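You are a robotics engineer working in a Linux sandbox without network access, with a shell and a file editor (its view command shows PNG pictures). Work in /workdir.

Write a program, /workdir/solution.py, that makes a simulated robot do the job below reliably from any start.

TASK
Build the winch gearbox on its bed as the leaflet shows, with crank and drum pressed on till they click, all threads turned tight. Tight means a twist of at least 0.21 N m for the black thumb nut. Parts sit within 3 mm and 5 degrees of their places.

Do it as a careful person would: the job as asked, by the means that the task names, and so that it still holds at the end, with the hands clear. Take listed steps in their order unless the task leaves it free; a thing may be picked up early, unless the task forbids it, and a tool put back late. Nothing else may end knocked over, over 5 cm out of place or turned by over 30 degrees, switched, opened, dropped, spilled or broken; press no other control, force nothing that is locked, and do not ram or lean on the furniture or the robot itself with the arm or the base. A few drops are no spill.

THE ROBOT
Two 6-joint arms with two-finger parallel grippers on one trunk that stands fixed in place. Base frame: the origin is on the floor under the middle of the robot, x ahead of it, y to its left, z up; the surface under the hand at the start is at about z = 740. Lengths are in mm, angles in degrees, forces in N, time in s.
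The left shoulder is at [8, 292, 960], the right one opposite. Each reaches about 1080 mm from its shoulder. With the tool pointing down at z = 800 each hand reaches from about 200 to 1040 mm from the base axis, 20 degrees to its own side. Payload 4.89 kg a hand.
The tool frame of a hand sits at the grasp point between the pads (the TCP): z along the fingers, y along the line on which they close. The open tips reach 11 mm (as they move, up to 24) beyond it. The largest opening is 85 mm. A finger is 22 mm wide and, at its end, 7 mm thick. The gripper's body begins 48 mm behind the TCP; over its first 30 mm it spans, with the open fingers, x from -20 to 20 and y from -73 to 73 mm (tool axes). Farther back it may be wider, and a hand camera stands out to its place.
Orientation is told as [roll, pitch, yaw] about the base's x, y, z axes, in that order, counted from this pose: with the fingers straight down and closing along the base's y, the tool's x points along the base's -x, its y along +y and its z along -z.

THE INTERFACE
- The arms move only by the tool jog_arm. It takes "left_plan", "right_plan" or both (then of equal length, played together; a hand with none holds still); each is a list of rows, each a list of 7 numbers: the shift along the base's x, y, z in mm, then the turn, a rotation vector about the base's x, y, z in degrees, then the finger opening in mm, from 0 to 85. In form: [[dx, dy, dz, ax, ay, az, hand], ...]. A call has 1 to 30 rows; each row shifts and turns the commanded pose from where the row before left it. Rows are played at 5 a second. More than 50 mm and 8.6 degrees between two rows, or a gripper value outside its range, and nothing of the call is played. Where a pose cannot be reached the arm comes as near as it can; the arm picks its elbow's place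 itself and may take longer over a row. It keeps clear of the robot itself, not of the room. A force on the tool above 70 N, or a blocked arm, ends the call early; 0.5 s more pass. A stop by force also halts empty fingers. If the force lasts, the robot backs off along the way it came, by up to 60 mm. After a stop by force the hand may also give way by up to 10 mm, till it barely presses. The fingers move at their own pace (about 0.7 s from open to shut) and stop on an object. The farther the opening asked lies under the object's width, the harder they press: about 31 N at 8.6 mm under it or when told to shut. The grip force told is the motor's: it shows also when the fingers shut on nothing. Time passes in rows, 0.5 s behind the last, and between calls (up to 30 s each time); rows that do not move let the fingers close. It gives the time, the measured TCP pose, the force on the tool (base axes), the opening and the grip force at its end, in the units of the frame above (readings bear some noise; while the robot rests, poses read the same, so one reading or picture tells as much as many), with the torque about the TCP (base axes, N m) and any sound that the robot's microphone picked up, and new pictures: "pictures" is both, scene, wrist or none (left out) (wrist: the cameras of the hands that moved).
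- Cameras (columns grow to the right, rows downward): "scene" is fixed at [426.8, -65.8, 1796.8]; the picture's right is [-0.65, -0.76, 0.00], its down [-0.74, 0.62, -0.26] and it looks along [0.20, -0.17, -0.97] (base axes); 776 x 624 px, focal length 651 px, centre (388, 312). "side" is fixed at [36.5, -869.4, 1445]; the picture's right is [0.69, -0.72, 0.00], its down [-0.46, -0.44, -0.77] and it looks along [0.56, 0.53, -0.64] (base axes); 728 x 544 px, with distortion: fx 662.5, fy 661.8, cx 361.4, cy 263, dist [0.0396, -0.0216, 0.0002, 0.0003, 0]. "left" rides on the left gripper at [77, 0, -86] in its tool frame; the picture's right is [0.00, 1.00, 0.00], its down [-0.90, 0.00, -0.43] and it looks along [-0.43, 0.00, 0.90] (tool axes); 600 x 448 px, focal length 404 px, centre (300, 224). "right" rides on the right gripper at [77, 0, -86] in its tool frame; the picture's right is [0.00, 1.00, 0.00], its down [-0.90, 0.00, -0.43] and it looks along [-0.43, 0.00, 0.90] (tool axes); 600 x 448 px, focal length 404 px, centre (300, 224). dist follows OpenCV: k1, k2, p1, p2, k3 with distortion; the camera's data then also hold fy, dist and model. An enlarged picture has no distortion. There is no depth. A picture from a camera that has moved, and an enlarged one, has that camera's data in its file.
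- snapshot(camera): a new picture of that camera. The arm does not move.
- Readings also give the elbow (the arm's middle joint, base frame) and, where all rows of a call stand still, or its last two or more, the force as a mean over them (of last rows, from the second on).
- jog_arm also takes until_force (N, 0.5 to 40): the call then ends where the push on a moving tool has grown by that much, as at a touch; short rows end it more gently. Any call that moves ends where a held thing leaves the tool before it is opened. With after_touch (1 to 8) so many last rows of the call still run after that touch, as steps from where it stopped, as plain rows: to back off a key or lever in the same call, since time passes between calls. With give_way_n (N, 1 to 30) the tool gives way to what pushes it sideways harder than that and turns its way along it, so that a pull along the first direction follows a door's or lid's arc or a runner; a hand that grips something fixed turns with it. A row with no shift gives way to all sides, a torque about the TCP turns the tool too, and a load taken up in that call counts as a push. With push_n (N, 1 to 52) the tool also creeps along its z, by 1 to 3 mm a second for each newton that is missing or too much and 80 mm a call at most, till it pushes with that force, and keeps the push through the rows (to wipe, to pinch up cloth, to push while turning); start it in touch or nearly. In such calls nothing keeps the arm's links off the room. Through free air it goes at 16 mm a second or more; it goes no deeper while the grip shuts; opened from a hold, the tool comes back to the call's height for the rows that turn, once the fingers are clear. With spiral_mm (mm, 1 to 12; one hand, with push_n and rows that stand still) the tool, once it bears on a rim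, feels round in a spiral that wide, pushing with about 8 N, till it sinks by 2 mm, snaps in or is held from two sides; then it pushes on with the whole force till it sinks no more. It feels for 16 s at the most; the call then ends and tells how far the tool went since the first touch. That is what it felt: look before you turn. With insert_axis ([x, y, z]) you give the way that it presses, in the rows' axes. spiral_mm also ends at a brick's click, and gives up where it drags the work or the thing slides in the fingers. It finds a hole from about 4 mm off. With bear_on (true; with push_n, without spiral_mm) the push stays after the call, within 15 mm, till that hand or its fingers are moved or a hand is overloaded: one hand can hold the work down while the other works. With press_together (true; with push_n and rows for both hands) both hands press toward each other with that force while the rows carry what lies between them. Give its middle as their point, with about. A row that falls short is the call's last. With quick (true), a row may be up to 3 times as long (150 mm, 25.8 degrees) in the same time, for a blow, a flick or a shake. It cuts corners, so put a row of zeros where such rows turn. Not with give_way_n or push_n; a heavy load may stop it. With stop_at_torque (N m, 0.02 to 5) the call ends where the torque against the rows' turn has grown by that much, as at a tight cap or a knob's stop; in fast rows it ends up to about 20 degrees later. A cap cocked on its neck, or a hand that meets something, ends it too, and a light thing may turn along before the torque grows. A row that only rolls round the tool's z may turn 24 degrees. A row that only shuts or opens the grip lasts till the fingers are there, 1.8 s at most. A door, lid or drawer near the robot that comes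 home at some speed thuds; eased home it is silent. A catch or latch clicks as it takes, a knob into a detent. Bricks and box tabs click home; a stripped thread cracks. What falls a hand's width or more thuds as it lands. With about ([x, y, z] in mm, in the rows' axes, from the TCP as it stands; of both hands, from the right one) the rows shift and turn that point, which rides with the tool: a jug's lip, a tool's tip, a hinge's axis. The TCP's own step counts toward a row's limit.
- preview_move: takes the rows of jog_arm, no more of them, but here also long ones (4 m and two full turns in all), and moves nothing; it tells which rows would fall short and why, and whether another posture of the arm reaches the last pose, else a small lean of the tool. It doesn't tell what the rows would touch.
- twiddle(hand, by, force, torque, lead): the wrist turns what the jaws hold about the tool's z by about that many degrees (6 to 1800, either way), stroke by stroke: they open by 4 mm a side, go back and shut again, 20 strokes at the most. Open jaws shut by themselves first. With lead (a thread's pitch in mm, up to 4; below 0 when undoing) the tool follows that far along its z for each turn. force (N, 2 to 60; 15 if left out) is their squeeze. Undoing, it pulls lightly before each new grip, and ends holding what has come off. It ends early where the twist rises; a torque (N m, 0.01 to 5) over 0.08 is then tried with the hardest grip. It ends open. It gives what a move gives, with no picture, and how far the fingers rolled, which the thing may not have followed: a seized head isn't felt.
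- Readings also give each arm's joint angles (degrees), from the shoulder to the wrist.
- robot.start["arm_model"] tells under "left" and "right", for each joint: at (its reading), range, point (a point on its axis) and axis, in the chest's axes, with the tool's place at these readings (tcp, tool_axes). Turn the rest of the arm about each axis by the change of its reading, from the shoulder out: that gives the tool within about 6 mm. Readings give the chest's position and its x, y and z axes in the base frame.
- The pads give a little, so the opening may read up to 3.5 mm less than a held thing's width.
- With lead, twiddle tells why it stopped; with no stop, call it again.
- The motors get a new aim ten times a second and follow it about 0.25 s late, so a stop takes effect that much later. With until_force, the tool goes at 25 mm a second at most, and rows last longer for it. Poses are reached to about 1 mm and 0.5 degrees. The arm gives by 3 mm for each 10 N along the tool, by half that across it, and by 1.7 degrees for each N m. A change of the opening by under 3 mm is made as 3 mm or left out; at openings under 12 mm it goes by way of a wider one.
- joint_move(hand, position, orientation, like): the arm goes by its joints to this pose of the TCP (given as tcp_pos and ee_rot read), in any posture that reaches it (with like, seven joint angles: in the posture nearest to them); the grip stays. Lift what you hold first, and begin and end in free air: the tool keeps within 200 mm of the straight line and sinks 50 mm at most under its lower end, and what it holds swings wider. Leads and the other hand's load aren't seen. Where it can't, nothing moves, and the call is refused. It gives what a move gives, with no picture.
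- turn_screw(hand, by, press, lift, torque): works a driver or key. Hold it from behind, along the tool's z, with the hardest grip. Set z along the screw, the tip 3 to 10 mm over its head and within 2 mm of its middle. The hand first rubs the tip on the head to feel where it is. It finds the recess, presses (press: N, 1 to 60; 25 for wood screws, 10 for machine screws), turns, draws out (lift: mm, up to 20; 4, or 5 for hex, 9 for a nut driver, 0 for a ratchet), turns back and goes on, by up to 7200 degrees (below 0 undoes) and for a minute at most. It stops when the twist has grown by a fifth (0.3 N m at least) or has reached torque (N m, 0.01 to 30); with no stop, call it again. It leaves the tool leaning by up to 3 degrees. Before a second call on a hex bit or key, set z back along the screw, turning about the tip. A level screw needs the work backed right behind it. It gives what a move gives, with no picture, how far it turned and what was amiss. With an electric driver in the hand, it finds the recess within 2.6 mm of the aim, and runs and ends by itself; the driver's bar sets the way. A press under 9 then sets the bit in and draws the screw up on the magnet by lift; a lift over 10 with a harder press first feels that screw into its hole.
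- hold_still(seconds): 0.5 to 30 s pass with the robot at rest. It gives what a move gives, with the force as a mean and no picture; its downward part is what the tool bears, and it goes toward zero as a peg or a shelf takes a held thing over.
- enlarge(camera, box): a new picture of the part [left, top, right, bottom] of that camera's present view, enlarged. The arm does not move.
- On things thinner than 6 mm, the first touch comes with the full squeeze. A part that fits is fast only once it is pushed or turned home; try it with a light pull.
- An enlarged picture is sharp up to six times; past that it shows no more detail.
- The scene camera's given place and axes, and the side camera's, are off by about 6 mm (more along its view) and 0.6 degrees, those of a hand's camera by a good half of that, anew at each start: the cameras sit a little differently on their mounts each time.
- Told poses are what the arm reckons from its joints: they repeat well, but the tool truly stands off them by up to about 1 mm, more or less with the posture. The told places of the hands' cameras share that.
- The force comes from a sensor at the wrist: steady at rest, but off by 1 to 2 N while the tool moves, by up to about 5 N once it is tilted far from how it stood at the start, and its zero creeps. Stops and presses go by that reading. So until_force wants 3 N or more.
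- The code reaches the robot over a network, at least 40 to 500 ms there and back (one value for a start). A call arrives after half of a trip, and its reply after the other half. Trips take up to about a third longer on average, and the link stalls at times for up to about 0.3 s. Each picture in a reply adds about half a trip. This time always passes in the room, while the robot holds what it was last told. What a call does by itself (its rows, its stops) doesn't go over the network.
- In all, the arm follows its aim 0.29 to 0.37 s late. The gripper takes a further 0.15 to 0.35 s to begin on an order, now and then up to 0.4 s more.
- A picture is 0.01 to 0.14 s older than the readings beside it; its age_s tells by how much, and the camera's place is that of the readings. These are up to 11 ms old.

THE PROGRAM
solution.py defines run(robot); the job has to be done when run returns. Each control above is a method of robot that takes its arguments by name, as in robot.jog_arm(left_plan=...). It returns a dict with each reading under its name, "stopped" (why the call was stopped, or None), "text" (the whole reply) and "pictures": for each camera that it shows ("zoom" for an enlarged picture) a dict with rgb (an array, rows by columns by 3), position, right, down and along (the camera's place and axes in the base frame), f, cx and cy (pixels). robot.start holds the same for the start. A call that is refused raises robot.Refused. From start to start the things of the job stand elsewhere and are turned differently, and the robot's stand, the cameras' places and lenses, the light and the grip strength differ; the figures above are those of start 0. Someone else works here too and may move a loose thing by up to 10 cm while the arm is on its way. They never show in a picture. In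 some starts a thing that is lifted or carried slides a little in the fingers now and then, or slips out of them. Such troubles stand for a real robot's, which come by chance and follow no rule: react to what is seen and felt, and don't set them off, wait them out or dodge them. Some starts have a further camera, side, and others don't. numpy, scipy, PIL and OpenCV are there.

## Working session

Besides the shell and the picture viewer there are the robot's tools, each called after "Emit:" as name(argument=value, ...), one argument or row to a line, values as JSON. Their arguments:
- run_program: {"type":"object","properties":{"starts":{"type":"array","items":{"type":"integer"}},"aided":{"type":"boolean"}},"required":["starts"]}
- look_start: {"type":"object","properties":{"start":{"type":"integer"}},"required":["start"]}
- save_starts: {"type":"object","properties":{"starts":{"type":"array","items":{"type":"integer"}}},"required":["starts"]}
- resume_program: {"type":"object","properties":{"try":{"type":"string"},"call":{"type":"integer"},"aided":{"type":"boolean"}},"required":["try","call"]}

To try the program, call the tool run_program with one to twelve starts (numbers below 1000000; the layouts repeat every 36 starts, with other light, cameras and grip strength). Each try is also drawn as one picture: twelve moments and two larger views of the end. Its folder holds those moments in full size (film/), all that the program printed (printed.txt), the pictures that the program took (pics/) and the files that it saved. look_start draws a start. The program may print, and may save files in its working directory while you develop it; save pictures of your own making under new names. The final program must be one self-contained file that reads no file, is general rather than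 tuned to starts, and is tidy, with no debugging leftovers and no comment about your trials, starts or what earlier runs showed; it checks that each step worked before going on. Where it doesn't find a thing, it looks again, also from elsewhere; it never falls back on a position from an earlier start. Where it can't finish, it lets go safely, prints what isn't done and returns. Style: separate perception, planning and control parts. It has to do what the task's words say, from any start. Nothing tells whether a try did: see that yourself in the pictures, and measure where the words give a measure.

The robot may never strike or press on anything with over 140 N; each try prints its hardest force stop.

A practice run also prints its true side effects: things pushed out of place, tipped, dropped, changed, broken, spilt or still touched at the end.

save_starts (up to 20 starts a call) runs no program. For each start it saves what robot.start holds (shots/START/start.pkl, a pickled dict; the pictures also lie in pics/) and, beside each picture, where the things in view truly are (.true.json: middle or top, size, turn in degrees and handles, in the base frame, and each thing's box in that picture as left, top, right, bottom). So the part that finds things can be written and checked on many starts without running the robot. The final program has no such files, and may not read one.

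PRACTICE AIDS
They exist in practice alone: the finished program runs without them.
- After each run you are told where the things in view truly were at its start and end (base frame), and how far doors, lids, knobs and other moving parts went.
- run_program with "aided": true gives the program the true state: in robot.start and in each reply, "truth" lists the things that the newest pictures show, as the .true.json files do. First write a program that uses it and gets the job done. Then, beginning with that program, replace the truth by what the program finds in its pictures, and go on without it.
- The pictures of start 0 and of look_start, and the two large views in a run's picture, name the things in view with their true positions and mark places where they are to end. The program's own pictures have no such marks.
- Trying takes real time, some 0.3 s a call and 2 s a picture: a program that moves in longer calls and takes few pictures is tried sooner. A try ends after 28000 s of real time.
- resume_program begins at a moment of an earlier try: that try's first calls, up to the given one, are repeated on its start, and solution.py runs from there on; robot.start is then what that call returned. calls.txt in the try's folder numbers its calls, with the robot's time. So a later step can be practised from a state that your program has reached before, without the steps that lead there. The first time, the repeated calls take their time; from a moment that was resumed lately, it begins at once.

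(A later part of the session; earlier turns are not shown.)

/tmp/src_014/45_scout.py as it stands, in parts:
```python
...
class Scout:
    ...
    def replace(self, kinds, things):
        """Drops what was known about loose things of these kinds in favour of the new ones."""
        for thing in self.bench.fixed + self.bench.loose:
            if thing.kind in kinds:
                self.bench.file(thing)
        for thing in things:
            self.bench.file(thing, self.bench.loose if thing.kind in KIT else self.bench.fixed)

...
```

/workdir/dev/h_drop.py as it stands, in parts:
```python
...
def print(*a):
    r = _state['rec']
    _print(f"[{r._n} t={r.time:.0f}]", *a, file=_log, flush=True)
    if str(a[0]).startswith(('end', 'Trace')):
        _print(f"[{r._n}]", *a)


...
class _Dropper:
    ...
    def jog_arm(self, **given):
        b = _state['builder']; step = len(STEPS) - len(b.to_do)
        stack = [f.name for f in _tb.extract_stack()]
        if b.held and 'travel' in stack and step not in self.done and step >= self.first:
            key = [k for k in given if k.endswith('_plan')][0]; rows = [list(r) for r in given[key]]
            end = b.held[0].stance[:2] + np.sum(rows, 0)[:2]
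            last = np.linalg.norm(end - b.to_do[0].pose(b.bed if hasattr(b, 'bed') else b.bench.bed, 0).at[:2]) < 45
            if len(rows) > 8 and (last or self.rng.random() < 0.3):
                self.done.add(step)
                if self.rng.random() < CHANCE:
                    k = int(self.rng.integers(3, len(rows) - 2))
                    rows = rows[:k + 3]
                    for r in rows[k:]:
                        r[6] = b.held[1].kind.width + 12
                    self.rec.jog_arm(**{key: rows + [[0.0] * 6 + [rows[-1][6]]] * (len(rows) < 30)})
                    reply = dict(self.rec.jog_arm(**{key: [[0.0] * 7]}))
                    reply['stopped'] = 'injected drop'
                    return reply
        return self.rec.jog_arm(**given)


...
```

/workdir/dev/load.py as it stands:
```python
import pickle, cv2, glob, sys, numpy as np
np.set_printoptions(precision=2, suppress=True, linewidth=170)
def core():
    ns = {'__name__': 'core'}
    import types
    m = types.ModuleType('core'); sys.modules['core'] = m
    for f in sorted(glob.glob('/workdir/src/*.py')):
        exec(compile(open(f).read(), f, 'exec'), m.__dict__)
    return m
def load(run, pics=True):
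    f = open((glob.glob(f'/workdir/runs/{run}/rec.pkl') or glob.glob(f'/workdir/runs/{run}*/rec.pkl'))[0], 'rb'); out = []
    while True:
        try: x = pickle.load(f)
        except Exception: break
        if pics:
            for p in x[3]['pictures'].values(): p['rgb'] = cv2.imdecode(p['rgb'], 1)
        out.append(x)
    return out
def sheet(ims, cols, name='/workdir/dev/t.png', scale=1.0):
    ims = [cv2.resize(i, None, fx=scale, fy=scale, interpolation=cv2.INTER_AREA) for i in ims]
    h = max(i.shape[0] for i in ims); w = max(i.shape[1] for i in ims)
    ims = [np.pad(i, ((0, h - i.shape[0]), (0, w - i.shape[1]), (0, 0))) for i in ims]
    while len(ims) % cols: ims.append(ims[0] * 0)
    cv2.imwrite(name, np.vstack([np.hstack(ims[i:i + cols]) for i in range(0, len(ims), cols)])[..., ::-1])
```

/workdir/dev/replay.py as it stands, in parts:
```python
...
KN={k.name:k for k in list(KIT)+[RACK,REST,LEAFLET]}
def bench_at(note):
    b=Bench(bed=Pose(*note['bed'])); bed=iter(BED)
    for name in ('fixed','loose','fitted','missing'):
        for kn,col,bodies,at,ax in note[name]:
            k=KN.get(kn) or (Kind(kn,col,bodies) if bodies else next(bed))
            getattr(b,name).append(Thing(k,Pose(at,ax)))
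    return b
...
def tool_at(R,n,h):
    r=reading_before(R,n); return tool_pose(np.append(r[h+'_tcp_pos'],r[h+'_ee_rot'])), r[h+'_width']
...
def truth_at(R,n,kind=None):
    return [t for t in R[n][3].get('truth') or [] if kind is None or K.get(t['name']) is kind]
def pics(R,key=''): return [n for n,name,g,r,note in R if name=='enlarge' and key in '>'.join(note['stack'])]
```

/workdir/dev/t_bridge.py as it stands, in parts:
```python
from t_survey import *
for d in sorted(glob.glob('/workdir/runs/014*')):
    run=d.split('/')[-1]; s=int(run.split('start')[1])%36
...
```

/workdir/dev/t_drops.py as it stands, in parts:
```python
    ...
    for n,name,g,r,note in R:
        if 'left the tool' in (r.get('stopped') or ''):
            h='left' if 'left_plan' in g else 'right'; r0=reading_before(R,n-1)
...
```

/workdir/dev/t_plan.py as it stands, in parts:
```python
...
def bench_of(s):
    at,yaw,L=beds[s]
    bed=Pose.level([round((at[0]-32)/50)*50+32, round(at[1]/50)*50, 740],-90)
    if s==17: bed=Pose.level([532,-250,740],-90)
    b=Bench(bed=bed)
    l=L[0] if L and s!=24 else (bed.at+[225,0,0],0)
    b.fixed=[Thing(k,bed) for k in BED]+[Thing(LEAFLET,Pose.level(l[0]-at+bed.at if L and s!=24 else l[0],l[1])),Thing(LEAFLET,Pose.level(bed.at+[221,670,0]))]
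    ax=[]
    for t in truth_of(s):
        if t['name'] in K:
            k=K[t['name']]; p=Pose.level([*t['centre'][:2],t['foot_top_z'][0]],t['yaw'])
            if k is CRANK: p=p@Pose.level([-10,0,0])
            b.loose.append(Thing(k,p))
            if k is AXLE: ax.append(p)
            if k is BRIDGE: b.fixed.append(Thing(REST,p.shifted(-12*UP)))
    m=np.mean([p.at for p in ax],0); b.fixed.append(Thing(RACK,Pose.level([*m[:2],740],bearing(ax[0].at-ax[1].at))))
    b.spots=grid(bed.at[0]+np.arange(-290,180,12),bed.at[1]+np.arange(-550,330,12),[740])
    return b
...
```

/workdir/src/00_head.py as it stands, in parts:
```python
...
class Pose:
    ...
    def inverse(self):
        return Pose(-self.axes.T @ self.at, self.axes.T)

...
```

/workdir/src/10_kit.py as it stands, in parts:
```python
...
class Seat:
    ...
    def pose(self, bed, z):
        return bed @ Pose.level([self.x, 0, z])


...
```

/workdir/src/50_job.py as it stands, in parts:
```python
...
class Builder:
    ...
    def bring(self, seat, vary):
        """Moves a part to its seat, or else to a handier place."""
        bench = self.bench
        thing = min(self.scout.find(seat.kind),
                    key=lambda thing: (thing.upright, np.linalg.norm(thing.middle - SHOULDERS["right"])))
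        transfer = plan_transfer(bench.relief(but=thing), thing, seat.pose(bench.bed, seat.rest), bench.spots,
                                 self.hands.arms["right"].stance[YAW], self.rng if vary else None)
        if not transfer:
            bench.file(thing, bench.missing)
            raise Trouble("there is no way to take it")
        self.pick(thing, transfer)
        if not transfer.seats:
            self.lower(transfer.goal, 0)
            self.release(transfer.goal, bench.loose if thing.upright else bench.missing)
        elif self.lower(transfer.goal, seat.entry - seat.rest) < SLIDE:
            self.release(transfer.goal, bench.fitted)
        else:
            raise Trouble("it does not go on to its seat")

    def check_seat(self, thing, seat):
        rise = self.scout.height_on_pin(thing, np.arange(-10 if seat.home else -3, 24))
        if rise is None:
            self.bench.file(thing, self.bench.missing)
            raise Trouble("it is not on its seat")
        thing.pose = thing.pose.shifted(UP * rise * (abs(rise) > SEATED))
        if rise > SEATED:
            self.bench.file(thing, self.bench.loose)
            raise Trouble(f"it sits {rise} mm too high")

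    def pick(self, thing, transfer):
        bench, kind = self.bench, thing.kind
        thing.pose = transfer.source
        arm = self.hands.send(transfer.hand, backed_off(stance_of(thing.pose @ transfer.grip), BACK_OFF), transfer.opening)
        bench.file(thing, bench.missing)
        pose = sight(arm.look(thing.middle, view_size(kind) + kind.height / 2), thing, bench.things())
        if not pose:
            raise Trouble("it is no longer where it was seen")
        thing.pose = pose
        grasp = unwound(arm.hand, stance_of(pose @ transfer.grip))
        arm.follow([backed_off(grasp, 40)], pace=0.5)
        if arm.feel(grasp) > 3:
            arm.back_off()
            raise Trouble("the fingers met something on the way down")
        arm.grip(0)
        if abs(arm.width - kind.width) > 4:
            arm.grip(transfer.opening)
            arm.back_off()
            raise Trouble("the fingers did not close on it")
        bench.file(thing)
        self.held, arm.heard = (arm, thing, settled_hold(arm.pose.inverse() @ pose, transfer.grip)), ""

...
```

Emit:
run_program(
  starts=[1,2,3,4,6,13,15,16,17,19],
  aided=true,
)

```text
start 1: the program ran to its end; ended at 4958 s after 2317 calls; force stops 0; side effects: none; picture: runs/016_start1/film.png
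truly, at the start (base frame, mm): steel axle middle [598.0, 32.0, 775.0], turned -82.0 degrees; steel axle middle [602.0, 2.0, 775.0], turned -82.0 degrees; steel axle middle [606.0, -27.0, 775.0], turned -82.0 degrees; steel axle middle [610.0, -57.0, 775.0], turned -82.0 degrees; short spacer middle [635.0, -524.0, 745.0], turned 129.0 degrees; long spacer middle [508.0, -379.0, 750.0], turned 139.0 degrees; crank pinion middle [720.0, -133.0, 767.0], turned 105.0 degrees; double gear middle [431.0, -40.0, 749.0], turned -68.0 degrees; double gear middle [529.0, -114.0, 749.0], turned 95.0 degrees; drum gear middle [760.0, -11.0, 757.0], turned -109.0 degrees; bearing bridge middle [792.0, -210.0, 756.0], turned -84.0 degrees; black thumb nut middle [737.0, -378.0, 747.0], turned 117.0 degrees; black thumb nut middle [535.0, -593.0, 747.0], turned 77.0 degrees; hand crank middle [546.0, -240.0, 760.0], turned -23.0 degrees; string drum middle [491.0, -498.0, 754.0], turned -101.0 degrees; axle block middle [604.0, -12.0, 751.0], turned -82.0 degrees
truly, at the end (base frame, mm): steel axle middle [598.0, 32.0, 775.0], turned -82.0 degrees; steel axle middle [632.0, -231.0, 782.0], turned -126.0 degrees; steel axle middle [632.0, -193.0, 782.0], turned -149.0 degrees; steel axle middle [625.0, -216.0, 756.0], turned -60.0 degrees; short spacer middle [635.0, -524.0, 745.0], turned 129.0 degrees; long spacer middle [508.0, -379.0, 750.0], turned 139.0 degrees; crank pinion middle [720.0, -133.0, 767.0], turned 105.0 degrees; double gear middle [431.0, -40.0, 749.0], turned -68.0 degrees; double gear middle [529.0, -114.0, 749.0], turned 95.0 degrees; drum gear middle [760.0, -11.0, 757.0], turned -109.0 degrees; bearing bridge middle [792.0, -210.0, 756.0], turned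 -84.0 degrees; black thumb nut middle [737.0, -378.0, 747.0], turned 117.0 degrees; black thumb nut middle [535.0, -593.0, 747.0], turned 77.0 degrees; hand crank middle [546.0, -240.0, 760.0], turned -23.0 degrees; string drum middle [491.0, -498.0, 754.0], turned -101.0 degrees; wheel guard middle [717.0, 420.0, 844.0], turned -90.0 degrees
solution.py:1217: UserWarning: Gimbal lock detected. Setting third angle to zero since it is not possible to uniquely determine all angles.
  picks, pick_costs = picks_with(grip, hand, gap)
[2317] end, 13 to do, cpu 294, t 4958

start 2: the program ran to its end; ended at 3006 s after 1341 calls; force stops 0; side effects: none; picture: runs/016_start2/film.png
truly, at the start (base frame, mm): steel axle middle [709.0, -19.0, 775.0], turned -113.0 degrees; steel axle middle [697.0, -47.0, 775.0], turned -113.0 degrees; steel axle middle [685.0, -74.0, 775.0], turned -113.0 degrees; steel axle middle [674.0, -102.0, 775.0], turned -113.0 degrees; short spacer middle [839.0, -474.0, 745.0], turned -69.0 degrees; long spacer middle [628.0, -558.0, 750.0], turned -40.0 degrees; crank pinion middle [854.0, 26.0, 767.0], turned 8.0 degrees; double gear middle [698.0, 74.0, 749.0], turned -71.0 degrees; double gear middle [695.0, -264.0, 749.0], turned 72.0 degrees; drum gear middle [1012.0, -56.0, 757.0], turned 128.0 degrees; bearing bridge middle [904.0, -248.0, 756.0], turned -82.0 degrees; black thumb nut middle [688.0, -186.0, 747.0], turned 5.0 degrees; black thumb nut middle [765.0, -488.0, 747.0], turned -139.0 degrees; hand crank middle [682.0, -352.0, 760.0], turned 133.0 degrees; string drum middle [813.0, -555.0, 754.0], turned -138.0 degrees; axle block middle [691.0, -60.0, 751.0], turned -113.0 degrees
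truly, at the end (base frame, mm): steel axle middle [833.0, -218.0, 744.0], turned -3.0 degrees; steel axle middle [782.0, -281.0, 782.0], turned -115.0 degrees; steel axle middle [782.0, -242.0, 782.0], turned -118.0 degrees; steel axle middle [704.0, -207.0, 744.0], turned -179.0 degrees; short spacer middle [839.0, -474.0, 745.0], turned -69.0 degrees; long spacer middle [628.0, -558.0, 750.0], turned -40.0 degrees; crank pinion middle [854.0, 26.0, 767.0], turned 8.0 degrees; double gear middle [698.0, 74.0, 749.0], turned -71.0 degrees; double gear middle [694.0, -265.0, 749.0], turned 74.0 degrees; drum gear middle [1012.0, -56.0, 757.0], turned 128.0 degrees; bearing bridge middle [905.0, -247.0, 756.0], turned -83.0 degrees; black thumb nut middle [685.0, -187.0, 747.0], turned 5.0 degrees; black thumb nut middle [765.0, -488.0, 747.0], turned -139.0 degrees; hand crank middle [682.0, -352.0, 760.0], turned 133.0 degrees; string drum middle [813.0, -555.0, 754.0], turned -138.0 degrees
solution.py:1217: UserWarning: Gimbal lock detected. Setting third angle to zero since it is not possible to uniquely determine all angles.
  picks, pick_costs = picks_with(grip, hand, gap)
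[1341] end, 13 to do, cpu 179, t 3006

start 3: the program ran to its end; ended at 1297 s after 424 calls; force stops 0; side effects: none; picture: runs/016_start3/film.png
truly, at the start (base frame, mm): steel axle middle [492.0, 18.0, 775.0], turned -88.0 degrees; steel axle middle [493.0, -12.0, 775.0], turned -88.0 degrees; steel axle middle [493.0, -42.0, 775.0], turned -88.0 degrees; steel axle middle [494.0, -72.0, 775.0], turned -88.0 degrees; short spacer middle [592.0, -622.0, 745.0], turned -163.0 degrees; long spacer middle [685.0, -399.0, 750.0], turned 100.0 degrees; crank pinion middle [307.0, -28.0, 767.0], turned 54.0 degrees; double gear middle [583.0, -48.0, 749.0], turned -6.0 degrees; double gear middle [607.0, 51.0, 749.0], turned -72.0 degrees; drum gear middle [706.0, 35.0, 757.0], turned -23.0 degrees; bearing bridge middle [651.0, -248.0, 756.0], turned -87.0 degrees; black thumb nut middle [398.0, -297.0, 747.0], turned 1.0 degrees; black thumb nut middle [412.0, -235.0, 747.0], turned 24.0 degrees; hand crank middle [592.0, -302.0, 760.0], turned -99.0 degrees; string drum middle [533.0, -503.0, 754.0], turned 141.0 degrees; red thumb nut middle [617.0, 310.0, 855.0], turned -90.0 degrees
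truly, at the end (base frame, mm): steel axle middle [532.0, -307.0, 782.0], turned -94.0 degrees; steel axle middle [532.0, -269.0, 782.0], turned -90.0 degrees; steel axle middle [532.0, -231.0, 782.0], turned -92.0 degrees; steel axle middle [532.0, -193.0, 782.0], turned -90.0 degrees; short spacer middle [532.0, -269.0, 775.0], turned 75.0 degrees; long spacer middle [532.0, -307.0, 780.0], turned -175.0 degrees; crank pinion middle [532.0, -192.0, 797.0], turned 54.0 degrees; double gear middle [532.0, -231.0, 779.0], turned 4.0 degrees; double gear middle [532.0, -269.0, 789.0], turned -69.0 degrees; drum gear middle [532.0, -307.0, 807.0], turned -24.0 degrees; bearing bridge middle [532.0, -250.0, 805.0], turned -90.0 degrees; black thumb nut middle [532.0, -142.0, 816.0], turned -23.0 degrees; black thumb nut middle [447.0, -352.0, 755.0], turned -111.0 degrees; hand crank middle [592.0, -302.0, 760.0], turned -99.0 degrees; string drum middle [533.0, -503.0, 754.0], turned 141.0 degrees; red thumb nut middle [617.0, 530.0, 855.0], turned -90.0 degrees
solution.py:1217: UserWarning: Gimbal lock detected. Setting third angle to zero since it is not possible to uniquely determine all angles.
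  picks, pick_costs = picks_with(grip, hand, gap)
solution.py:1647: UserWarning: Gimbal lock detected. Setting third angle to zero since it is not possible to uniquely determine all angles.
  transfer = plan_transfer(bench.relief(but=thing), thing, seat.pose(bench.bed, seat.rest), bench.spots,
[424] end, 3 to do, cpu 56, t 1297

start 4: the program ran to its end; ended at 1250 s after 396 calls; force stops 0; side effects: gb nut1 on the floor; picture: runs/016_start4/film.png
truly, at the start (base frame, mm): steel axle middle [690.0, -149.0, 775.0], turned -115.0 degrees; steel axle middle [678.0, -177.0, 775.0], turned -115.0 degrees; steel axle middle [665.0, -204.0, 775.0], turned -115.0 degrees; steel axle middle [653.0, -231.0, 775.0], turned -115.0 degrees; short spacer middle [862.0, -209.0, 745.0], turned -38.0 degrees; long spacer middle [698.0, -395.0, 750.0], turned -92.0 degrees; crank pinion middle [783.0, -178.0, 767.0], turned 46.0 degrees; double gear middle [712.0, -52.0, 749.0], turned 155.0 degrees; double gear middle [683.0, -300.0, 749.0], turned 6.0 degrees; drum gear middle [853.0, -68.0, 757.0], turned -79.0 degrees; bearing bridge middle [916.0, -375.0, 756.0], turned -88.0 degrees; black thumb nut middle [644.0, -376.0, 747.0], turned 158.0 degrees; black thumb nut middle [812.0, -585.0, 747.0], turned -122.0 degrees; hand crank middle [661.0, -515.0, 760.0], turned 127.0 degrees; string drum middle [805.0, -717.0, 754.0], turned -130.0 degrees; axle block middle [671.0, -190.0, 751.0], turned -115.0 degrees
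truly, at the end (base frame, mm): steel axle middle [782.0, -407.0, 782.0], turned -123.0 degrees; steel axle middle [782.0, -369.0, 782.0], turned -101.0 degrees; steel axle middle [782.0, -331.0, 782.0], turned -122.0 degrees; steel axle middle [782.0, -293.0, 782.0], turned -121.0 degrees; short spacer middle [782.0, -369.0, 775.0], turned -36.0 degrees; long spacer middle [783.0, -407.0, 780.0], turned -83.0 degrees; crank pinion middle [782.0, -292.0, 797.0], turned 69.0 degrees; double gear middle [782.0, -368.0, 789.0], turned 162.0 degrees; double gear middle [782.0, -331.0, 779.0], turned -12.0 degrees; drum gear middle [783.0, -407.0, 807.0], turned -85.0 degrees; bearing bridge middle [783.0, -350.0, 805.0], turned -90.0 degrees; black thumb nut middle [782.0, -242.0, 816.0], turned 121.0 degrees; black thumb nut middle [399.0, -919.0, 15.0], turned 9.0 degrees; hand crank middle [661.0, -515.0, 760.0], turned 127.0 degrees; string drum middle [805.0, -717.0, 754.0], turned -130.0 degrees
[396] end, 3 to do, cpu 401, t 1250

start 6: the program ran to its end; ended at 1513 s after 603 calls; force stops 0; side effects: none; picture: runs/016_start6/film.png
truly, at the start (base frame, mm): steel axle middle [574.0, 58.0, 775.0], turned -117.0 degrees; steel axle middle [560.0, 32.0, 775.0], turned -117.0 degrees; steel axle middle [547.0, 5.0, 775.0], turned -117.0 degrees; steel axle middle [533.0, -22.0, 775.0], turned -117.0 degrees; short spacer middle [497.0, -546.0, 745.0], turned -10.0 degrees; long spacer middle [702.0, -363.0, 750.0], turned -15.0 degrees; crank pinion middle [445.0, -13.0, 767.0], turned -142.0 degrees; double gear middle [342.0, -38.0, 749.0], turned 176.0 degrees; double gear middle [405.0, -280.0, 749.0], turned 76.0 degrees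; drum gear middle [779.0, 26.0, 757.0], turned -28.0 degrees; bearing bridge middle [630.0, -318.0, 756.0], turned -100.0 degrees; black thumb nut middle [646.0, -528.0, 747.0], turned 34.0 degrees; black thumb nut middle [677.0, -599.0, 747.0], turned 82.0 degrees; hand crank middle [419.0, -609.0, 760.0], turned -27.0 degrees; string drum middle [303.0, -350.0, 754.0], turned 153.0 degrees; gearbox leaflet middle [861.0, -317.0, 873.0], turned -92.0 degrees
truly, at the end (base frame, mm): steel axle middle [574.0, 58.0, 775.0], turned -117.0 degrees; steel axle middle [560.0, 32.0, 775.0], turned -117.0 degrees; steel axle middle [547.0, 5.0, 775.0], turned -117.0 degrees; steel axle middle [624.0, -152.0, 770.0], turned -128.0 degrees; short spacer middle [497.0, -546.0, 745.0], turned -10.0 degrees; long spacer middle [702.0, -363.0, 750.0], turned -15.0 degrees; crank pinion middle [445.0, -13.0, 767.0], turned -142.0 degrees; double gear middle [342.0, -38.0, 749.0], turned 176.0 degrees; double gear middle [405.0, -280.0, 749.0], turned 76.0 degrees; drum gear middle [779.0, 26.0, 757.0], turned -28.0 degrees; bearing bridge middle [630.0, -318.0, 756.0], turned -100.0 degrees; black thumb nut middle [646.0, -528.0, 747.0], turned 34.0 degrees; black thumb nut middle [677.0, -599.0, 747.0], turned 82.0 degrees; hand crank middle [419.0, -609.0, 760.0], turned -27.0 degrees; string drum middle [303.0, -350.0, 754.0], turned 153.0 degrees; wheel guard middle [617.0, 420.0, 844.0], turned -90.0 degrees
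solution.py:1217: UserWarning: Gimbal lock detected. Setting third angle to zero since it is not possible to uniquely determine all angles.
  picks, pick_costs = picks_with(grip, hand, gap)
[603] end, 15 to do, cpu 127, t 1513

start 13: the program ran to its end; ended at 740 s after 297 calls; force stops 0; side effects: none; picture: runs/016_start13/film.png
truly, at the start (base frame, mm): steel axle middle [500.0, 55.0, 775.0], turned -75.0 degrees; steel axle middle [508.0, 26.0, 775.0], turned -75.0 degrees; steel axle middle [516.0, -2.0, 775.0], turned -75.0 degrees; steel axle middle [523.0, -31.0, 775.0], turned -75.0 degrees; short spacer middle [505.0, -440.0, 745.0], turned 77.0 degrees; long spacer middle [601.0, -581.0, 750.0], turned -22.0 degrees; crank pinion middle [301.0, 5.0, 767.0], turned 13.0 degrees; double gear middle [648.0, 50.0, 749.0], turned 159.0 degrees; double gear middle [682.0, -47.0, 749.0], turned -36.0 degrees; drum gear middle [370.0, -144.0, 757.0], turned 100.0 degrees; bearing bridge middle [657.0, -253.0, 756.0], turned -91.0 degrees; black thumb nut middle [457.0, -296.0, 747.0], turned -14.0 degrees; black thumb nut middle [594.0, -290.0, 747.0], turned 36.0 degrees; hand crank middle [369.0, -252.0, 760.0], turned -17.0 degrees; string drum middle [583.0, -468.0, 754.0], turned -176.0 degrees; red thumb nut middle [617.0, 310.0, 855.0], turned -90.0 degrees
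truly, at the end (base frame, mm): steel axle middle [532.0, -307.0, 782.0], turned -74.0 degrees; steel axle middle [532.0, -269.0, 782.0], turned -74.0 degrees; steel axle middle [532.0, -231.0, 782.0], turned -75.0 degrees; steel axle middle [532.0, -193.0, 782.0], turned -78.0 degrees; short spacer middle [532.0, -269.0, 775.0], turned 75.0 degrees; long spacer middle [532.0, -307.0, 780.0], turned -21.0 degrees; crank pinion middle [532.0, -193.0, 797.0], turned 12.0 degrees; double gear middle [648.0, 50.0, 749.0], turned 159.0 degrees; double gear middle [595.0, -151.0, 750.0], turned -157.0 degrees; drum gear middle [370.0, -144.0, 757.0], turned 100.0 degrees; bearing bridge middle [658.0, -253.0, 756.0], turned -92.0 degrees; black thumb nut middle [457.0, -296.0, 747.0], turned -14.0 degrees; black thumb nut middle [594.0, -290.0, 747.0], turned 36.0 degrees; hand crank middle [369.0, -252.0, 760.0], turned -17.0 degrees; string drum middle [583.0, -468.0, 754.0], turned -176.0 degrees; red thumb nut middle [617.0, 530.0, 855.0], turned -90.0 degrees
solution.py:1217: UserWarning: Gimbal lock detected. Setting third angle to zero since it is not possible to uniquely determine all angles.
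  picks, pick_costs = picks_with(grip, hand, gap)
[297] end, 8 to do, cpu 45, t 740

start 15: the program ran to its end; ended at 1392 s after 472 calls; force stops 0; side effects: none; picture: runs/016_start15/film.png
truly, at the start (base frame, mm): steel axle middle [477.0, 10.0, 775.0], turned -84.0 degrees; steel axle middle [480.0, -20.0, 775.0], turned -84.0 degrees; steel axle middle [484.0, -50.0, 775.0], turned -84.0 degrees; steel axle middle [487.0, -80.0, 775.0], turned -84.0 degrees; short spacer middle [499.0, -132.0, 745.0], turned -178.0 degrees; long spacer middle [504.0, -216.0, 750.0], turned -104.0 degrees; crank pinion middle [760.0, 53.0, 767.0], turned 6.0 degrees; double gear middle [658.0, 4.0, 749.0], turned 154.0 degrees; double gear middle [764.0, -56.0, 749.0], turned -30.0 degrees; drum gear middle [691.0, 99.0, 757.0], turned -69.0 degrees; bearing bridge middle [785.0, -253.0, 756.0], turned -83.0 degrees; black thumb nut middle [621.0, -442.0, 747.0], turned -156.0 degrees; black thumb nut middle [716.0, -453.0, 747.0], turned 82.0 degrees; hand crank middle [565.0, -195.0, 760.0], turned -175.0 degrees; string drum middle [904.0, -567.0, 754.0], turned -38.0 degrees; red thumb nut middle [717.0, 310.0, 855.0], turned -90.0 degrees
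truly, at the end (base frame, mm): steel axle middle [632.0, -307.0, 782.0], turned -76.0 degrees; steel axle middle [632.0, -269.0, 782.0], turned -90.0 degrees; steel axle middle [632.0, -231.0, 782.0], turned -89.0 degrees; steel axle middle [632.0, -193.0, 782.0], turned -90.0 degrees; short spacer middle [632.0, -269.0, 775.0], turned -172.0 degrees; long spacer middle [632.0, -307.0, 780.0], turned -104.0 degrees; crank pinion middle [632.0, -193.0, 797.0], turned 3.0 degrees; double gear middle [632.0, -231.0, 779.0], turned 153.0 degrees; double gear middle [632.0, -269.0, 789.0], turned -28.0 degrees; drum gear middle [632.0, -307.0, 807.0], turned -69.0 degrees; bearing bridge middle [632.0, -250.0, 805.0], turned -90.0 degrees; black thumb nut middle [632.0, -142.0, 816.0], turned -156.0 degrees; black thumb nut middle [632.0, -358.0, 816.0], turned 55.0 degrees; hand crank middle [486.0, -229.0, 750.0], turned -51.0 degrees; string drum middle [632.0, -307.0, 825.0], turned -166.0 degrees; red thumb nut middle [717.0, 530.0, 855.0], turned -90.0 degrees
solution.py:1217: UserWarning: Gimbal lock detected. Setting third angle to zero since it is not possible to uniquely determine all angles.
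  picks, pick_costs = picks_with(grip, hand, gap)
[472] end, 1 to do, cpu 101, t 1392

start 16: the program ran to its end; ended at 1084 s after 475 calls; force stops 0; side effects: none; picture: runs/016_start16/film.png
truly, at the start (base frame, mm): steel axle middle [701.0, 73.0, 775.0], turned -75.0 degrees; steel axle middle [709.0, 44.0, 775.0], turned -75.0 degrees; steel axle middle [717.0, 15.0, 775.0], turned -75.0 degrees; steel axle middle [725.0, -14.0, 775.0], turned -75.0 degrees; short spacer middle [788.0, -420.0, 745.0], turned -37.0 degrees; long spacer middle [812.0, -549.0, 750.0], turned 51.0 degrees; crank pinion middle [631.0, -289.0, 767.0], turned -27.0 degrees; double gear middle [564.0, 40.0, 749.0], turned 29.0 degrees; double gear middle [824.0, -85.0, 749.0], turned 34.0 degrees; drum gear middle [800.0, 66.0, 757.0], turned -129.0 degrees; bearing bridge middle [894.0, -234.0, 756.0], turned -90.0 degrees; black thumb nut middle [739.0, -424.0, 747.0], turned 97.0 degrees; black thumb nut middle [798.0, -501.0, 747.0], turned -66.0 degrees; hand crank middle [827.0, -309.0, 760.0], turned 3.0 degrees; string drum middle [626.0, -487.0, 754.0], turned 122.0 degrees; red thumb nut middle [817.0, 310.0, 855.0], turned -90.0 degrees
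truly, at the end (base frame, mm): 
solution.py:1217: UserWarning: Gimbal lock detected. Setting third angle to zero since it is not possible to uniquely determine all angles.
  picks, pick_costs = picks_with(grip, hand, gap)
[475] end, 8 to do, cpu 65, t 1084

start 17: the program ran to its end; ended at 1072 s after 316 calls; force stops 0; side effects: none; picture: runs/016_start17/film.png
truly, at the start (base frame, mm): steel axle middle [515.0, 71.0, 775.0], turned -92.0 degrees; steel axle middle [514.0, 41.0, 775.0], turned -92.0 degrees; steel axle middle [513.0, 11.0, 775.0], turned -92.0 degrees; steel axle middle [511.0, -19.0, 775.0], turned -92.0 degrees; short spacer middle [426.0, -218.0, 745.0], turned -178.0 degrees; long spacer middle [734.0, -434.0, 750.0], turned -105.0 degrees; crank pinion middle [809.0, 42.0, 767.0], turned -139.0 degrees; double gear middle [329.0, -78.0, 749.0], turned 141.0 degrees; double gear middle [715.0, -79.0, 749.0], turned -69.0 degrees; drum gear middle [642.0, 29.0, 757.0], turned -130.0 degrees; bearing bridge middle [650.0, -264.0, 756.0], turned -89.0 degrees; black thumb nut middle [665.0, -594.0, 747.0], turned -22.0 degrees; black thumb nut middle [708.0, -218.0, 747.0], turned -173.0 degrees; hand crank middle [458.0, -265.0, 760.0], turned -163.0 degrees; string drum middle [641.0, -432.0, 754.0], turned 99.0 degrees; red thumb nut middle [617.0, 310.0, 855.0], turned -90.0 degrees
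truly, at the end (base frame, mm): steel axle middle [532.0, -307.0, 782.0], turned -72.0 degrees; steel axle middle [532.0, -269.0, 782.0], turned -78.0 degrees; steel axle middle [532.0, -231.0, 782.0], turned -91.0 degrees; steel axle middle [532.0, -193.0, 782.0], turned -86.0 degrees; short spacer middle [532.0, -269.0, 775.0], turned 180.0 degrees; long spacer middle [532.0, -307.0, 780.0], turned -104.0 degrees; crank pinion middle [532.0, -193.0, 797.0], turned -115.0 degrees; double gear middle [532.0, -231.0, 779.0], turned 135.0 degrees; double gear middle [532.0, -269.0, 789.0], turned -56.0 degrees; drum gear middle [532.0, -307.0, 807.0], turned -123.0 degrees; bearing bridge middle [531.0, -250.0, 805.0], turned -90.0 degrees; black thumb nut middle [532.0, -142.0, 816.0], turned -55.0 degrees; black thumb nut middle [532.0, -358.0, 816.0], turned 170.0 degrees; hand crank middle [532.0, -203.0, 831.0], turned -92.0 degrees; string drum middle [532.0, -307.0, 825.0], turned 97.0 degrees; red thumb nut middle [617.0, 530.0, 855.0], turned -90.0 degrees
[316] end, 0 to do, cpu 39, t 1072

start 19: the program ran to its end; ended at 2062 s after 715 calls; force stops 0; side effects: none; picture: runs/016_start19/film.png
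truly, at the start (base frame, mm): steel axle middle [718.0, 16.0, 775.0], turned -95.0 degrees; steel axle middle [716.0, -14.0, 775.0], turned -95.0 degrees; steel axle middle [713.0, -44.0, 775.0], turned -95.0 degrees; steel axle middle [710.0, -73.0, 775.0], turned -95.0 degrees; short spacer middle [787.0, -267.0, 745.0], turned -17.0 degrees; long spacer middle [563.0, -416.0, 750.0], turned 128.0 degrees; crank pinion middle [910.0, -138.0, 767.0], turned -69.0 degrees; double gear middle [808.0, 24.0, 749.0], turned 177.0 degrees; double gear middle [572.0, -127.0, 749.0], turned -110.0 degrees; drum gear middle [889.0, -68.0, 757.0], turned 93.0 degrees; bearing bridge middle [855.0, -373.0, 756.0], turned -90.0 degrees; black thumb nut middle [799.0, -682.0, 747.0], turned -20.0 degrees; black thumb nut middle [571.0, -314.0, 747.0], turned -130.0 degrees; hand crank middle [627.0, -353.0, 760.0], turned -79.0 degrees; string drum middle [799.0, -560.0, 754.0], turned 118.0 degrees; red thumb nut middle [817.0, 260.0, 855.0], turned -90.0 degrees
truly, at the end (base frame, mm): steel axle middle [732.0, -357.0, 782.0], turned -99.0 degrees; steel axle middle [732.0, -319.0, 782.0], turned -78.0 degrees; steel axle middle [732.0, -281.0, 782.0], turned -90.0 degrees; steel axle middle [732.0, -242.0, 782.0], turned -88.0 degrees; short spacer middle [732.0, -318.0, 775.0], turned -21.0 degrees; long spacer middle [732.0, -357.0, 780.0], turned 121.0 degrees; crank pinion middle [732.0, -242.0, 797.0], turned 10.0 degrees; double gear middle [732.0, -319.0, 789.0], turned -159.0 degrees; double gear middle [732.0, -281.0, 779.0], turned -162.0 degrees; drum gear middle [733.0, -357.0, 807.0], turned 92.0 degrees; bearing bridge middle [732.0, -300.0, 805.0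], turned -90.0 degrees; black thumb nut middle [732.0, -192.0, 816.0], turned -72.0 degrees; black thumb nut middle [705.0, -175.0, 759.0], turned 39.0 degrees; hand crank middle [627.0, -353.0, 760.0], turned -79.0 degrees; string drum middle [799.0, -560.0, 754.0], turned 118.0 degrees
[715] end, 3 to do, cpu 74, t 2062
```

```bash
cd /workdir/dev && cat > t_rec.py <<'E'
from replay import *
import re
from itertools import groupby
def short(m): return m.replace('there is no way to take it','noway').replace('it is no longer where it was seen','gone').replace('the fingers did not close on it','empty').replace('the fingers met something on the way down','met').replace('it does not go on to its seat','stuck').replace('it is not on its seat','notseat')
for d in sorted(sum([glob.glob('/workdir/runs/'+a+'*') for a in sys.argv[1:]],[])):
    run=d.split('/')[-1]; R=load(run,False); print('==',run)
    L=[(int(m[1]),m[2]) for m in (re.match(r'\[(\d+) t=\d+\] (.*)',l) for l in open(d+'/log.txt')) if m]
    for i,(n,msg) in enumerate(L):
        if 'injected' in msg or 'left the tool' in msg or 'slipped' in msg:
            note=R[n-1][4] if R[n-1][4]['held'] else R[n][4]; h,kn,at,ax=note['held']; kind=KN[kn]; bed=Pose(*note['bed']); p=bed.inverse()@(tool_at(R,n,h)[0]@Pose(at,ax))
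            rest=[]
            for n2,m2 in L[i+1:]:
                rest.append(short(m2.split(': ',1)[-1])[:32] if not m2.startswith('done') else 'DONE')
                if m2.startswith('done'): break
            ex=[k for k in pics(R,'examine') if n<k<=n2][:4]; tr=None; est=''
            if ex:
                b=bench_at(R[ex[-1]][4]); b2=bench_at(R[min(ex[-1]+1,len(R)-1)][4]); new=[t for t in b2.loose+b2.missing if t.kind is kind and not any(np.allclose(t.pose.at,u.pose.at) for u in b.loose+b.missing+b.fitted)]
                est=[(bed.inverse()(t.middle).round().tolist(),round(t.tilt)) for t in new]
            b=bench_at(R[n][4])
            for k in pics(R):
                if k>n and not tr:
                    T=[t for t in truth_at(R,k,kind) if all(np.linalg.norm(u.middle-t['centre'])>12 for u in b.loose+b.fitted if u.kind is kind) and t['foot_top_z'][1]-t['foot_top_z'][0]!=12]
                    if T: tr=(bed.inverse()(T[0]['centre']).round().tolist(),T[0]['tilt'])
            print(f" {n} {kn[:12]:12} from{p.at.round().tolist()} true{tr} est{est} ->",' '.join(f'{k}x{len(list(g))}' for k,g in groupby(rest)).replace('x1 ',' ')[:150])
E
python3 t_rec.py 016 | sed 's/\.0//g; s/, /,/g'
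```

```text
== 016_start1
 63 axle         from[-57,0,72] true([-34,3,34],90) est[] -> notseatx2 DONEx1
 860 axle         from[-89,14,93] true([-189,26,4],90) est[] -> DONEx1
== 016_start13
 150 double gear  from[-19,0,95] true([-98,63,10],178) est[([-99,62,20],0)] -> notseat gonex4 nowayx2 gonex4 first double gear,second double end,8 to do,cpu 45,t 740x1
== 016_start15
 186 bridge       from[0,0,99] true([1,0,65],0) est -> DONEx1
 216 thumb nut    from[-108,-48,89] true([-100,-82,7],0) est[([-101,-81,7],0)] -> DONEx1
 258 thumb nut    from[108,-0,99] true([109,0,83],0) est -> DONEx1
 279 drum         from[288,216,34] true([272,304,21],90) est[([271,304,21],90)] -> stopped in row 7 (right hand): t DONEx1
 298 drum         from[270,290,145] true([263,271,16],4) est[([262,271,14],0)] -> DONEx1
 338 crank        from[-57,-52,57] true([-21,-146,10],90) est[([-35,-145,12],90)] -> nowayx11 crank end,1 to do,cpu 101,t 1392x1
== 016_start16
 63 axle         from[-57,0,43] true([-58,-0,42],0) est -> DONEx1
 75 axle         from[-49,-72,18] true([-58,-91,4],90) est[([-57,-91,4],90)] -> DONEx1
 109 axle         from[-266,-79,18] true([-278,-88,4],90) est[([-277,-87,4],90)] -> DONEx1
 144 axle         from[58,-0,42] true([-324,-31,35],9) est[([-107,-103,4],90)] -> stopped in row 11 (right hand):  jog_arm was refused: the rows mux2 DONEx1
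 165 axle         from[35,-22,51] true([-108,-103,4],90) est[([-107,-103,4],90)] -> jog_arm was refused: the rows mux2 DONEx1Traceback (most recent call last):
  File "/workdir/dev/t_rec.py", line 10, in <module>
    note=R[n-1][4] if R[n-1][4]['held'] else R[n][4]; h,kn,at,ax=note['held']; kind=KN[kn]; bed=Pose(*note['bed']); p=bed.inverse()@(tool_at(R,n,h)[0]@Pose(at,ax))
                                                      ^^^^^^^^^^
TypeError: cannot unpack non-iterable NoneType object
```

```bash
cd /workdir/dev && sed -i "s/            note=R\[n-1\]\[4\] if R\[n-1\]\[4\]\['held'\] else R\[n\]\[4\]; h,kn/            note=R[n-1][4] if R[n-1][4]['held'] else R[n][4]\n            if not note['held']: print(' ',n,msg[:90]); continue\n            h,kn/" t_rec.py && python3 t_rec.py 016_start16 016_start17 016_start19 016_start2 016_start3 016_start4 016_start6 | sed 's/\.0//g; s/, /,/g' | tail -n +7; grep -h refused ../runs/016*/log.txt | cut -c1-220 | head -3; sed -n 1,6p ../runs/016_start1/log.txt | cut -c1-150
```

```text
  219 short spacer: injected drop
  260 long spacer: stopped in row 13 (right hand): the held thing left the tool; the commanded p
  314 crank pinion: injected drop
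  346 first double gear: injected drop
== 016_start17
 206 thumb nut    from[141,199,18] true([204,179,7],0) est[([205,178,7],0)] -> DONEx1
 248 thumb nut    from[109,0,98] true([108,-0,83],0) est -> DONEx1
 269 drum         from[57,-0,99] true([57,-0,86],0) est -> DONEx1
 285 crank        from[-6,-79,18] true([5,-74,20],0) est[([-3,-68,11],0)] -> DONEx1
== 016_start19
 116 short spacer from[1,17,81] true([-9,35,17],0) est[([-9,36,15],0)] -> DONEx1
 148 long spacer  from[95,-52,59] true([117,-80,10],0) est[([118,-79,10],0)] -> DONEx1
 180 crank pinion from[-57,1,85] true([-58,-1,57],0) est -> DONEx1
 191 double gear  from[-25,-24,95] true([-38,-79,9],0) est[([-37,-78,10],0)] -> DONEx1
 223 double gear  from[-184,99,18] true([-235,95,9],0) est[([-234,97,10],0)] -> DONEx1
 255 drum gear    from[8,49,79] true([-16,68,24],15) est[([-15,65,28],0)] -> gonex2 empty DONEx1
 370 thumb nut    from[-109,0,95] true([-126,-27,19],180) est[] -> notseat DONEx1
== 016_start2
 63 axle         from[-94,-29,39] true([-93,-77,5],90) est[] -> DONEx1
 717 axle         from[-233,-44,31] true([-250,-78,27],90) est[([-249,-79,25],89)] -> DONEx1
 1133 axle         from[-46,65,20] true([-82,52,5],90) est[] -> axle 3,axle 4,short spacer,lo end,13 to do,cpu 179,t 3006x1
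== 016_start3
 113 short spacer from[19,-1,84] true([34,-39,19],90) est[([33,-40,18],90)] -> notseat empty DONEx1
 197 long spacer  from[58,1,82] true([79,22,22],0) est[([78,21,20],0)] -> notseat DONEx1
 250 double gear  from[-164,73,28] true([-186,71,9],0) est[([-187,70,10],0)] -> DONEx1
 282 double gear  from[-202,73,18] true([-246,74,9],0) est[([-247,73,10],0)] -> DONEx1
 338 thumb nut    from[-7,-179,19] true([28,-149,7],0) est[([27,-150,7],0)] -> DONEx1
 380 thumb nut    from[105,-7,95] true([103,-84,15],90) est[([102,-85,15],90)] -> notseat the left hand did not get where x10 thumb nut 2,drum,crank end,3 to do,cpu 56,t 1297x1
== 016_start4
 198 thumb nut    from[-16,-118,18] true([12,-134,8],0) est[([12,-133,7],0)] -> DONEx1
 240 thumb nut    from[115,1,95] true([569,-385,-724],90) est[] -> notseat thumb nut 2,drum,crank end,3 to do,cpu 401,t 1250x1
== 016_start6
 63 axle         from[-87,73,18] true([-98,91,30],0) est[] -> nowayx3 gone nowayx7 axle 1,axle 2,axle 3,axle 4, end,15 to do,cpu 127,t 1513x1
[184 t=422] axle 4: jog_arm was refused: the rows must be a list of 1 to 30 entries
[194 t=441] axle 4: jog_arm was refused: the rows must be a list of 1 to 30 entries
[63 t=135] axle 1: injected drop
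[71 t=150] axle 1: it is not on its seat
[291 t=644] axle 1: it is not on its seat
[510 t=1139] done: axle 1
[603 t=1317] axle 2: it is no longer where it was seen
[617 t=1340] axle 2: it is no longer where it was seen
```

```bash
cd /workdir && cut -c1-110 runs/016_start16/log.txt | sed -n 7,40p; python3 dev/show.py 016_start16 133 144 | cut -c1-170; python3 dev/show.py 016_start16 252 260 | cut -c1-170;  python3 dev/show.py 016_start15 292 298 | cut -c1-170; python3 dev/show.py 016_start3 398 406 | cut -c1-170
```

```text
[144 t=337] axle 4: injected drop
[165 t=384] axle 4: stopped in row 11 (right hand): the held thing left the tool; the commanded pose is now th
[184 t=422] axle 4: jog_arm was refused: the rows must be a list of 1 to 30 entries
[194 t=441] axle 4: jog_arm was refused: the rows must be a list of 1 to 30 entries
[212 t=487] done: axle 4
[219 t=505] short spacer: injected drop
[229 t=530] short spacer: it is not on its seat
[254 t=589] done: short spacer
[260 t=603] long spacer: stopped in row 13 (right hand): the held thing left the tool; the commanded pose is n
[307 t=710] done: long spacer
[314 t=725] crank pinion: injected drop
[339 t=777] done: crank pinion
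[346 t=795] first double gear: injected drop
[354 t=810] first double gear: it is not on its seat
[366 t=835] first double gear: there is no way to take it
[378 t=862] first double gear: there is no way to take it
[390 t=889] first double gear: there is no way to take it
[402 t=916] first double gear: there is no way to take it
[414 t=943] first double gear: there is no way to take it
[426 t=970] first double gear: there is no way to take it
[438 t=996] first double gear: there is no way to take it
[450 t=1023] first double gear: there is no way to take it
[462 t=1050] first double gear: there is no way to take it
[474 t=1077] first double gear: there is no way to take it
[474 t=1077] gave up on the first double gear. Not done: first double gear, second double gear, drum gear, bri
[475 t=1084] end, 8 to do, cpu 65, t 1084
133 r release>back_off>jog_arm 7r[37 -38 53 0 0 0]18  -> 783.7 -322.5 864.6 | -0 -45 135 w 18.2 F 3 -4 -3  
135 r view>send>travel>jog_arm 19r[-32 62 34 -27 5 -110]85  -> 751.7 -260.1 897.8 | 0 -12 25 w 85.1 F 0 0 -0  
137 r pick>send>travel>jog_arm 12r[-50 333 -22 -8 9 34]30  -> 702.3 72.3 876.0 | 0 0 59 w 29.4 F 0 -0 -0  
139 r pick>jog_arm 5r[-1 0 -35 0 0 -0]30  -> 701.1 72.2 841.0 | 0 0 59 w 29.4 F 0 -0 0  
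140 r pick>feel>jog_arm 13r[0 0 -40 0 0 -0]30 until_=8.0 -> 701.3 72.3 801.0 | 0 0 59 w 29.4 F 0 0 0  
141 r pick>grip>jog_arm 1r[0 0 0 0 0 0]0  -> 701.4 72.3 801.1 | 0 0 59 w 8.0 F 0 -0 -0  
142 r lower>travel>jog_arm 17r[-90 -148 13 0 0 0]0  -> 610.9 -75.5 814.1 | 0 0 59 w 8.0 F 0 0 -1  
143 r lower>travel>jog_arm 15r[121 -232 24 0 0 1]20  -> 732.5 -308.3 838.6 | -0 0 60 w 20.5 F 0 0 -0  
144 r lower>travel>jog_arm 1r[0 0 0 0 0 0]0  -> 732.5 -308.2 838.5 | -0 0 60 w 8.0 F 0 0 -0  
253 r view>send>travel>jog_arm 18r[19 -8 -5 -9 -5 110]85  -> 754.4 -272.7 866.8 | 0 -12 -10 w 85.1 F 0 2 1  
255 r pick>send>travel>jog_arm 12r[59 -277 -25 5 11 -35]38  -> 812.9 -550.6 841.0 | 0 -0 -45 w 38.1 F 1 1 -0  
257 r pick>jog_arm 5r[-1 1 -34 0 0 0]38  -> 812.6 -549.4 806.7 | 0 -0 -45 w 38.1 F 1 0 1  
258 r pick>feel>jog_arm 13r[-0 -1 -40 0 0 -0]38 until_=8.0 -> 812.2 -549.6 766.9 | 0 -0 -45 w 38.1 F 1 1 1  
259 r pick>grip>jog_arm 1r[0 0 0 0 0 0]0  -> 812.2 -549.7 766.9 | 0 0 -45 w 16.0 F 1 0 1  
260 r lower>travel>jog_arm 30r[-80 242 86 -0 0 0]0  -> 856.0 -471.4 785.3 | 0 0 -45 w 0.0 F 1 0 0 row 13: the held thing left the tool 
293 r pick>send>travel>jog_arm 26r[-8 -22 -18 26 10 -101]52  -> 933.2 -569.5 844.1 | -30 6 168 w 52.4 F -1 2 0  
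295 r pick>jog_arm 5r[7 18 -30 0 -0 -0]52  -> 939.9 -551.2 813.9 | -30 6 168 w 52.4 F -1 1 1  
296 r pick>feel>jog_arm 13r[8 18 -34 0 -0 -0]52 until_=8.0 -> 947.6 -534.0 780.5 | -31 6 168 w 52.4 F -1 1 0  
297 r pick>grip>jog_arm 1r[0 0 0 0 0 0]0  -> 947.6 -533.9 780.5 | -31 6 168 w 41.1 F -1 1 0  
298 r lower>travel>jog_arm 25r[-91 -101 18 -30 4 0]0  -> 947.7 -533.9 904.9 | -30 7 168 w 11.2 F -1 1 0 row 7: the held thing left the tool 
399 r view>send>travel>jog_arm 15r[-10 -3 -0 0 0 -90]85  -> 438.0 -354.8 857.8 | 0 -15 -120 w 85.1 F 1 1 1  
401 r send>park>travel>jog_arm 21r[12 -245 262 11 6 120]85  -> 450.2 -599.5 1120.3 | -0 0 -0 w 85.1 F 0 1 1  
402 l pick>send>travel>jog_arm 21r[-25 -444 -173 21 13 -114]51  -> 395.0 34.0 946.2 | 0 29 -114 w 51.2 F 0 1 -0  
403 l pick>send>travel>jog_arm 20r[-20 -352 -137 7 -20 -91]51  -> 383.5 -177.4 863.9 | 0 43 -169 w 51.2 F -0 1 -1  
404 l pick>send>travel>jog_arm 10r[-8 -140 -54 -1 -9 -36]51  -> 383.6 -177.3 864.1 | 0 43 -169 w 51.2 F -0 1 -1  
405 l pick>send>travel>jog_arm 12r[-8 -140 -54 -1 -9 -36]51  -> 383.6 -177.3 864.1 | 0 43 -169 w 51.2 F -0 1 -1  
406 l pick>send>travel>jog_arm 10r[-8 -140 -54 -1 -9 -36]51  -> 383.6 -177.3 864.1 | 0 43 -169 w 51.2 F -0 1 -2  
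```

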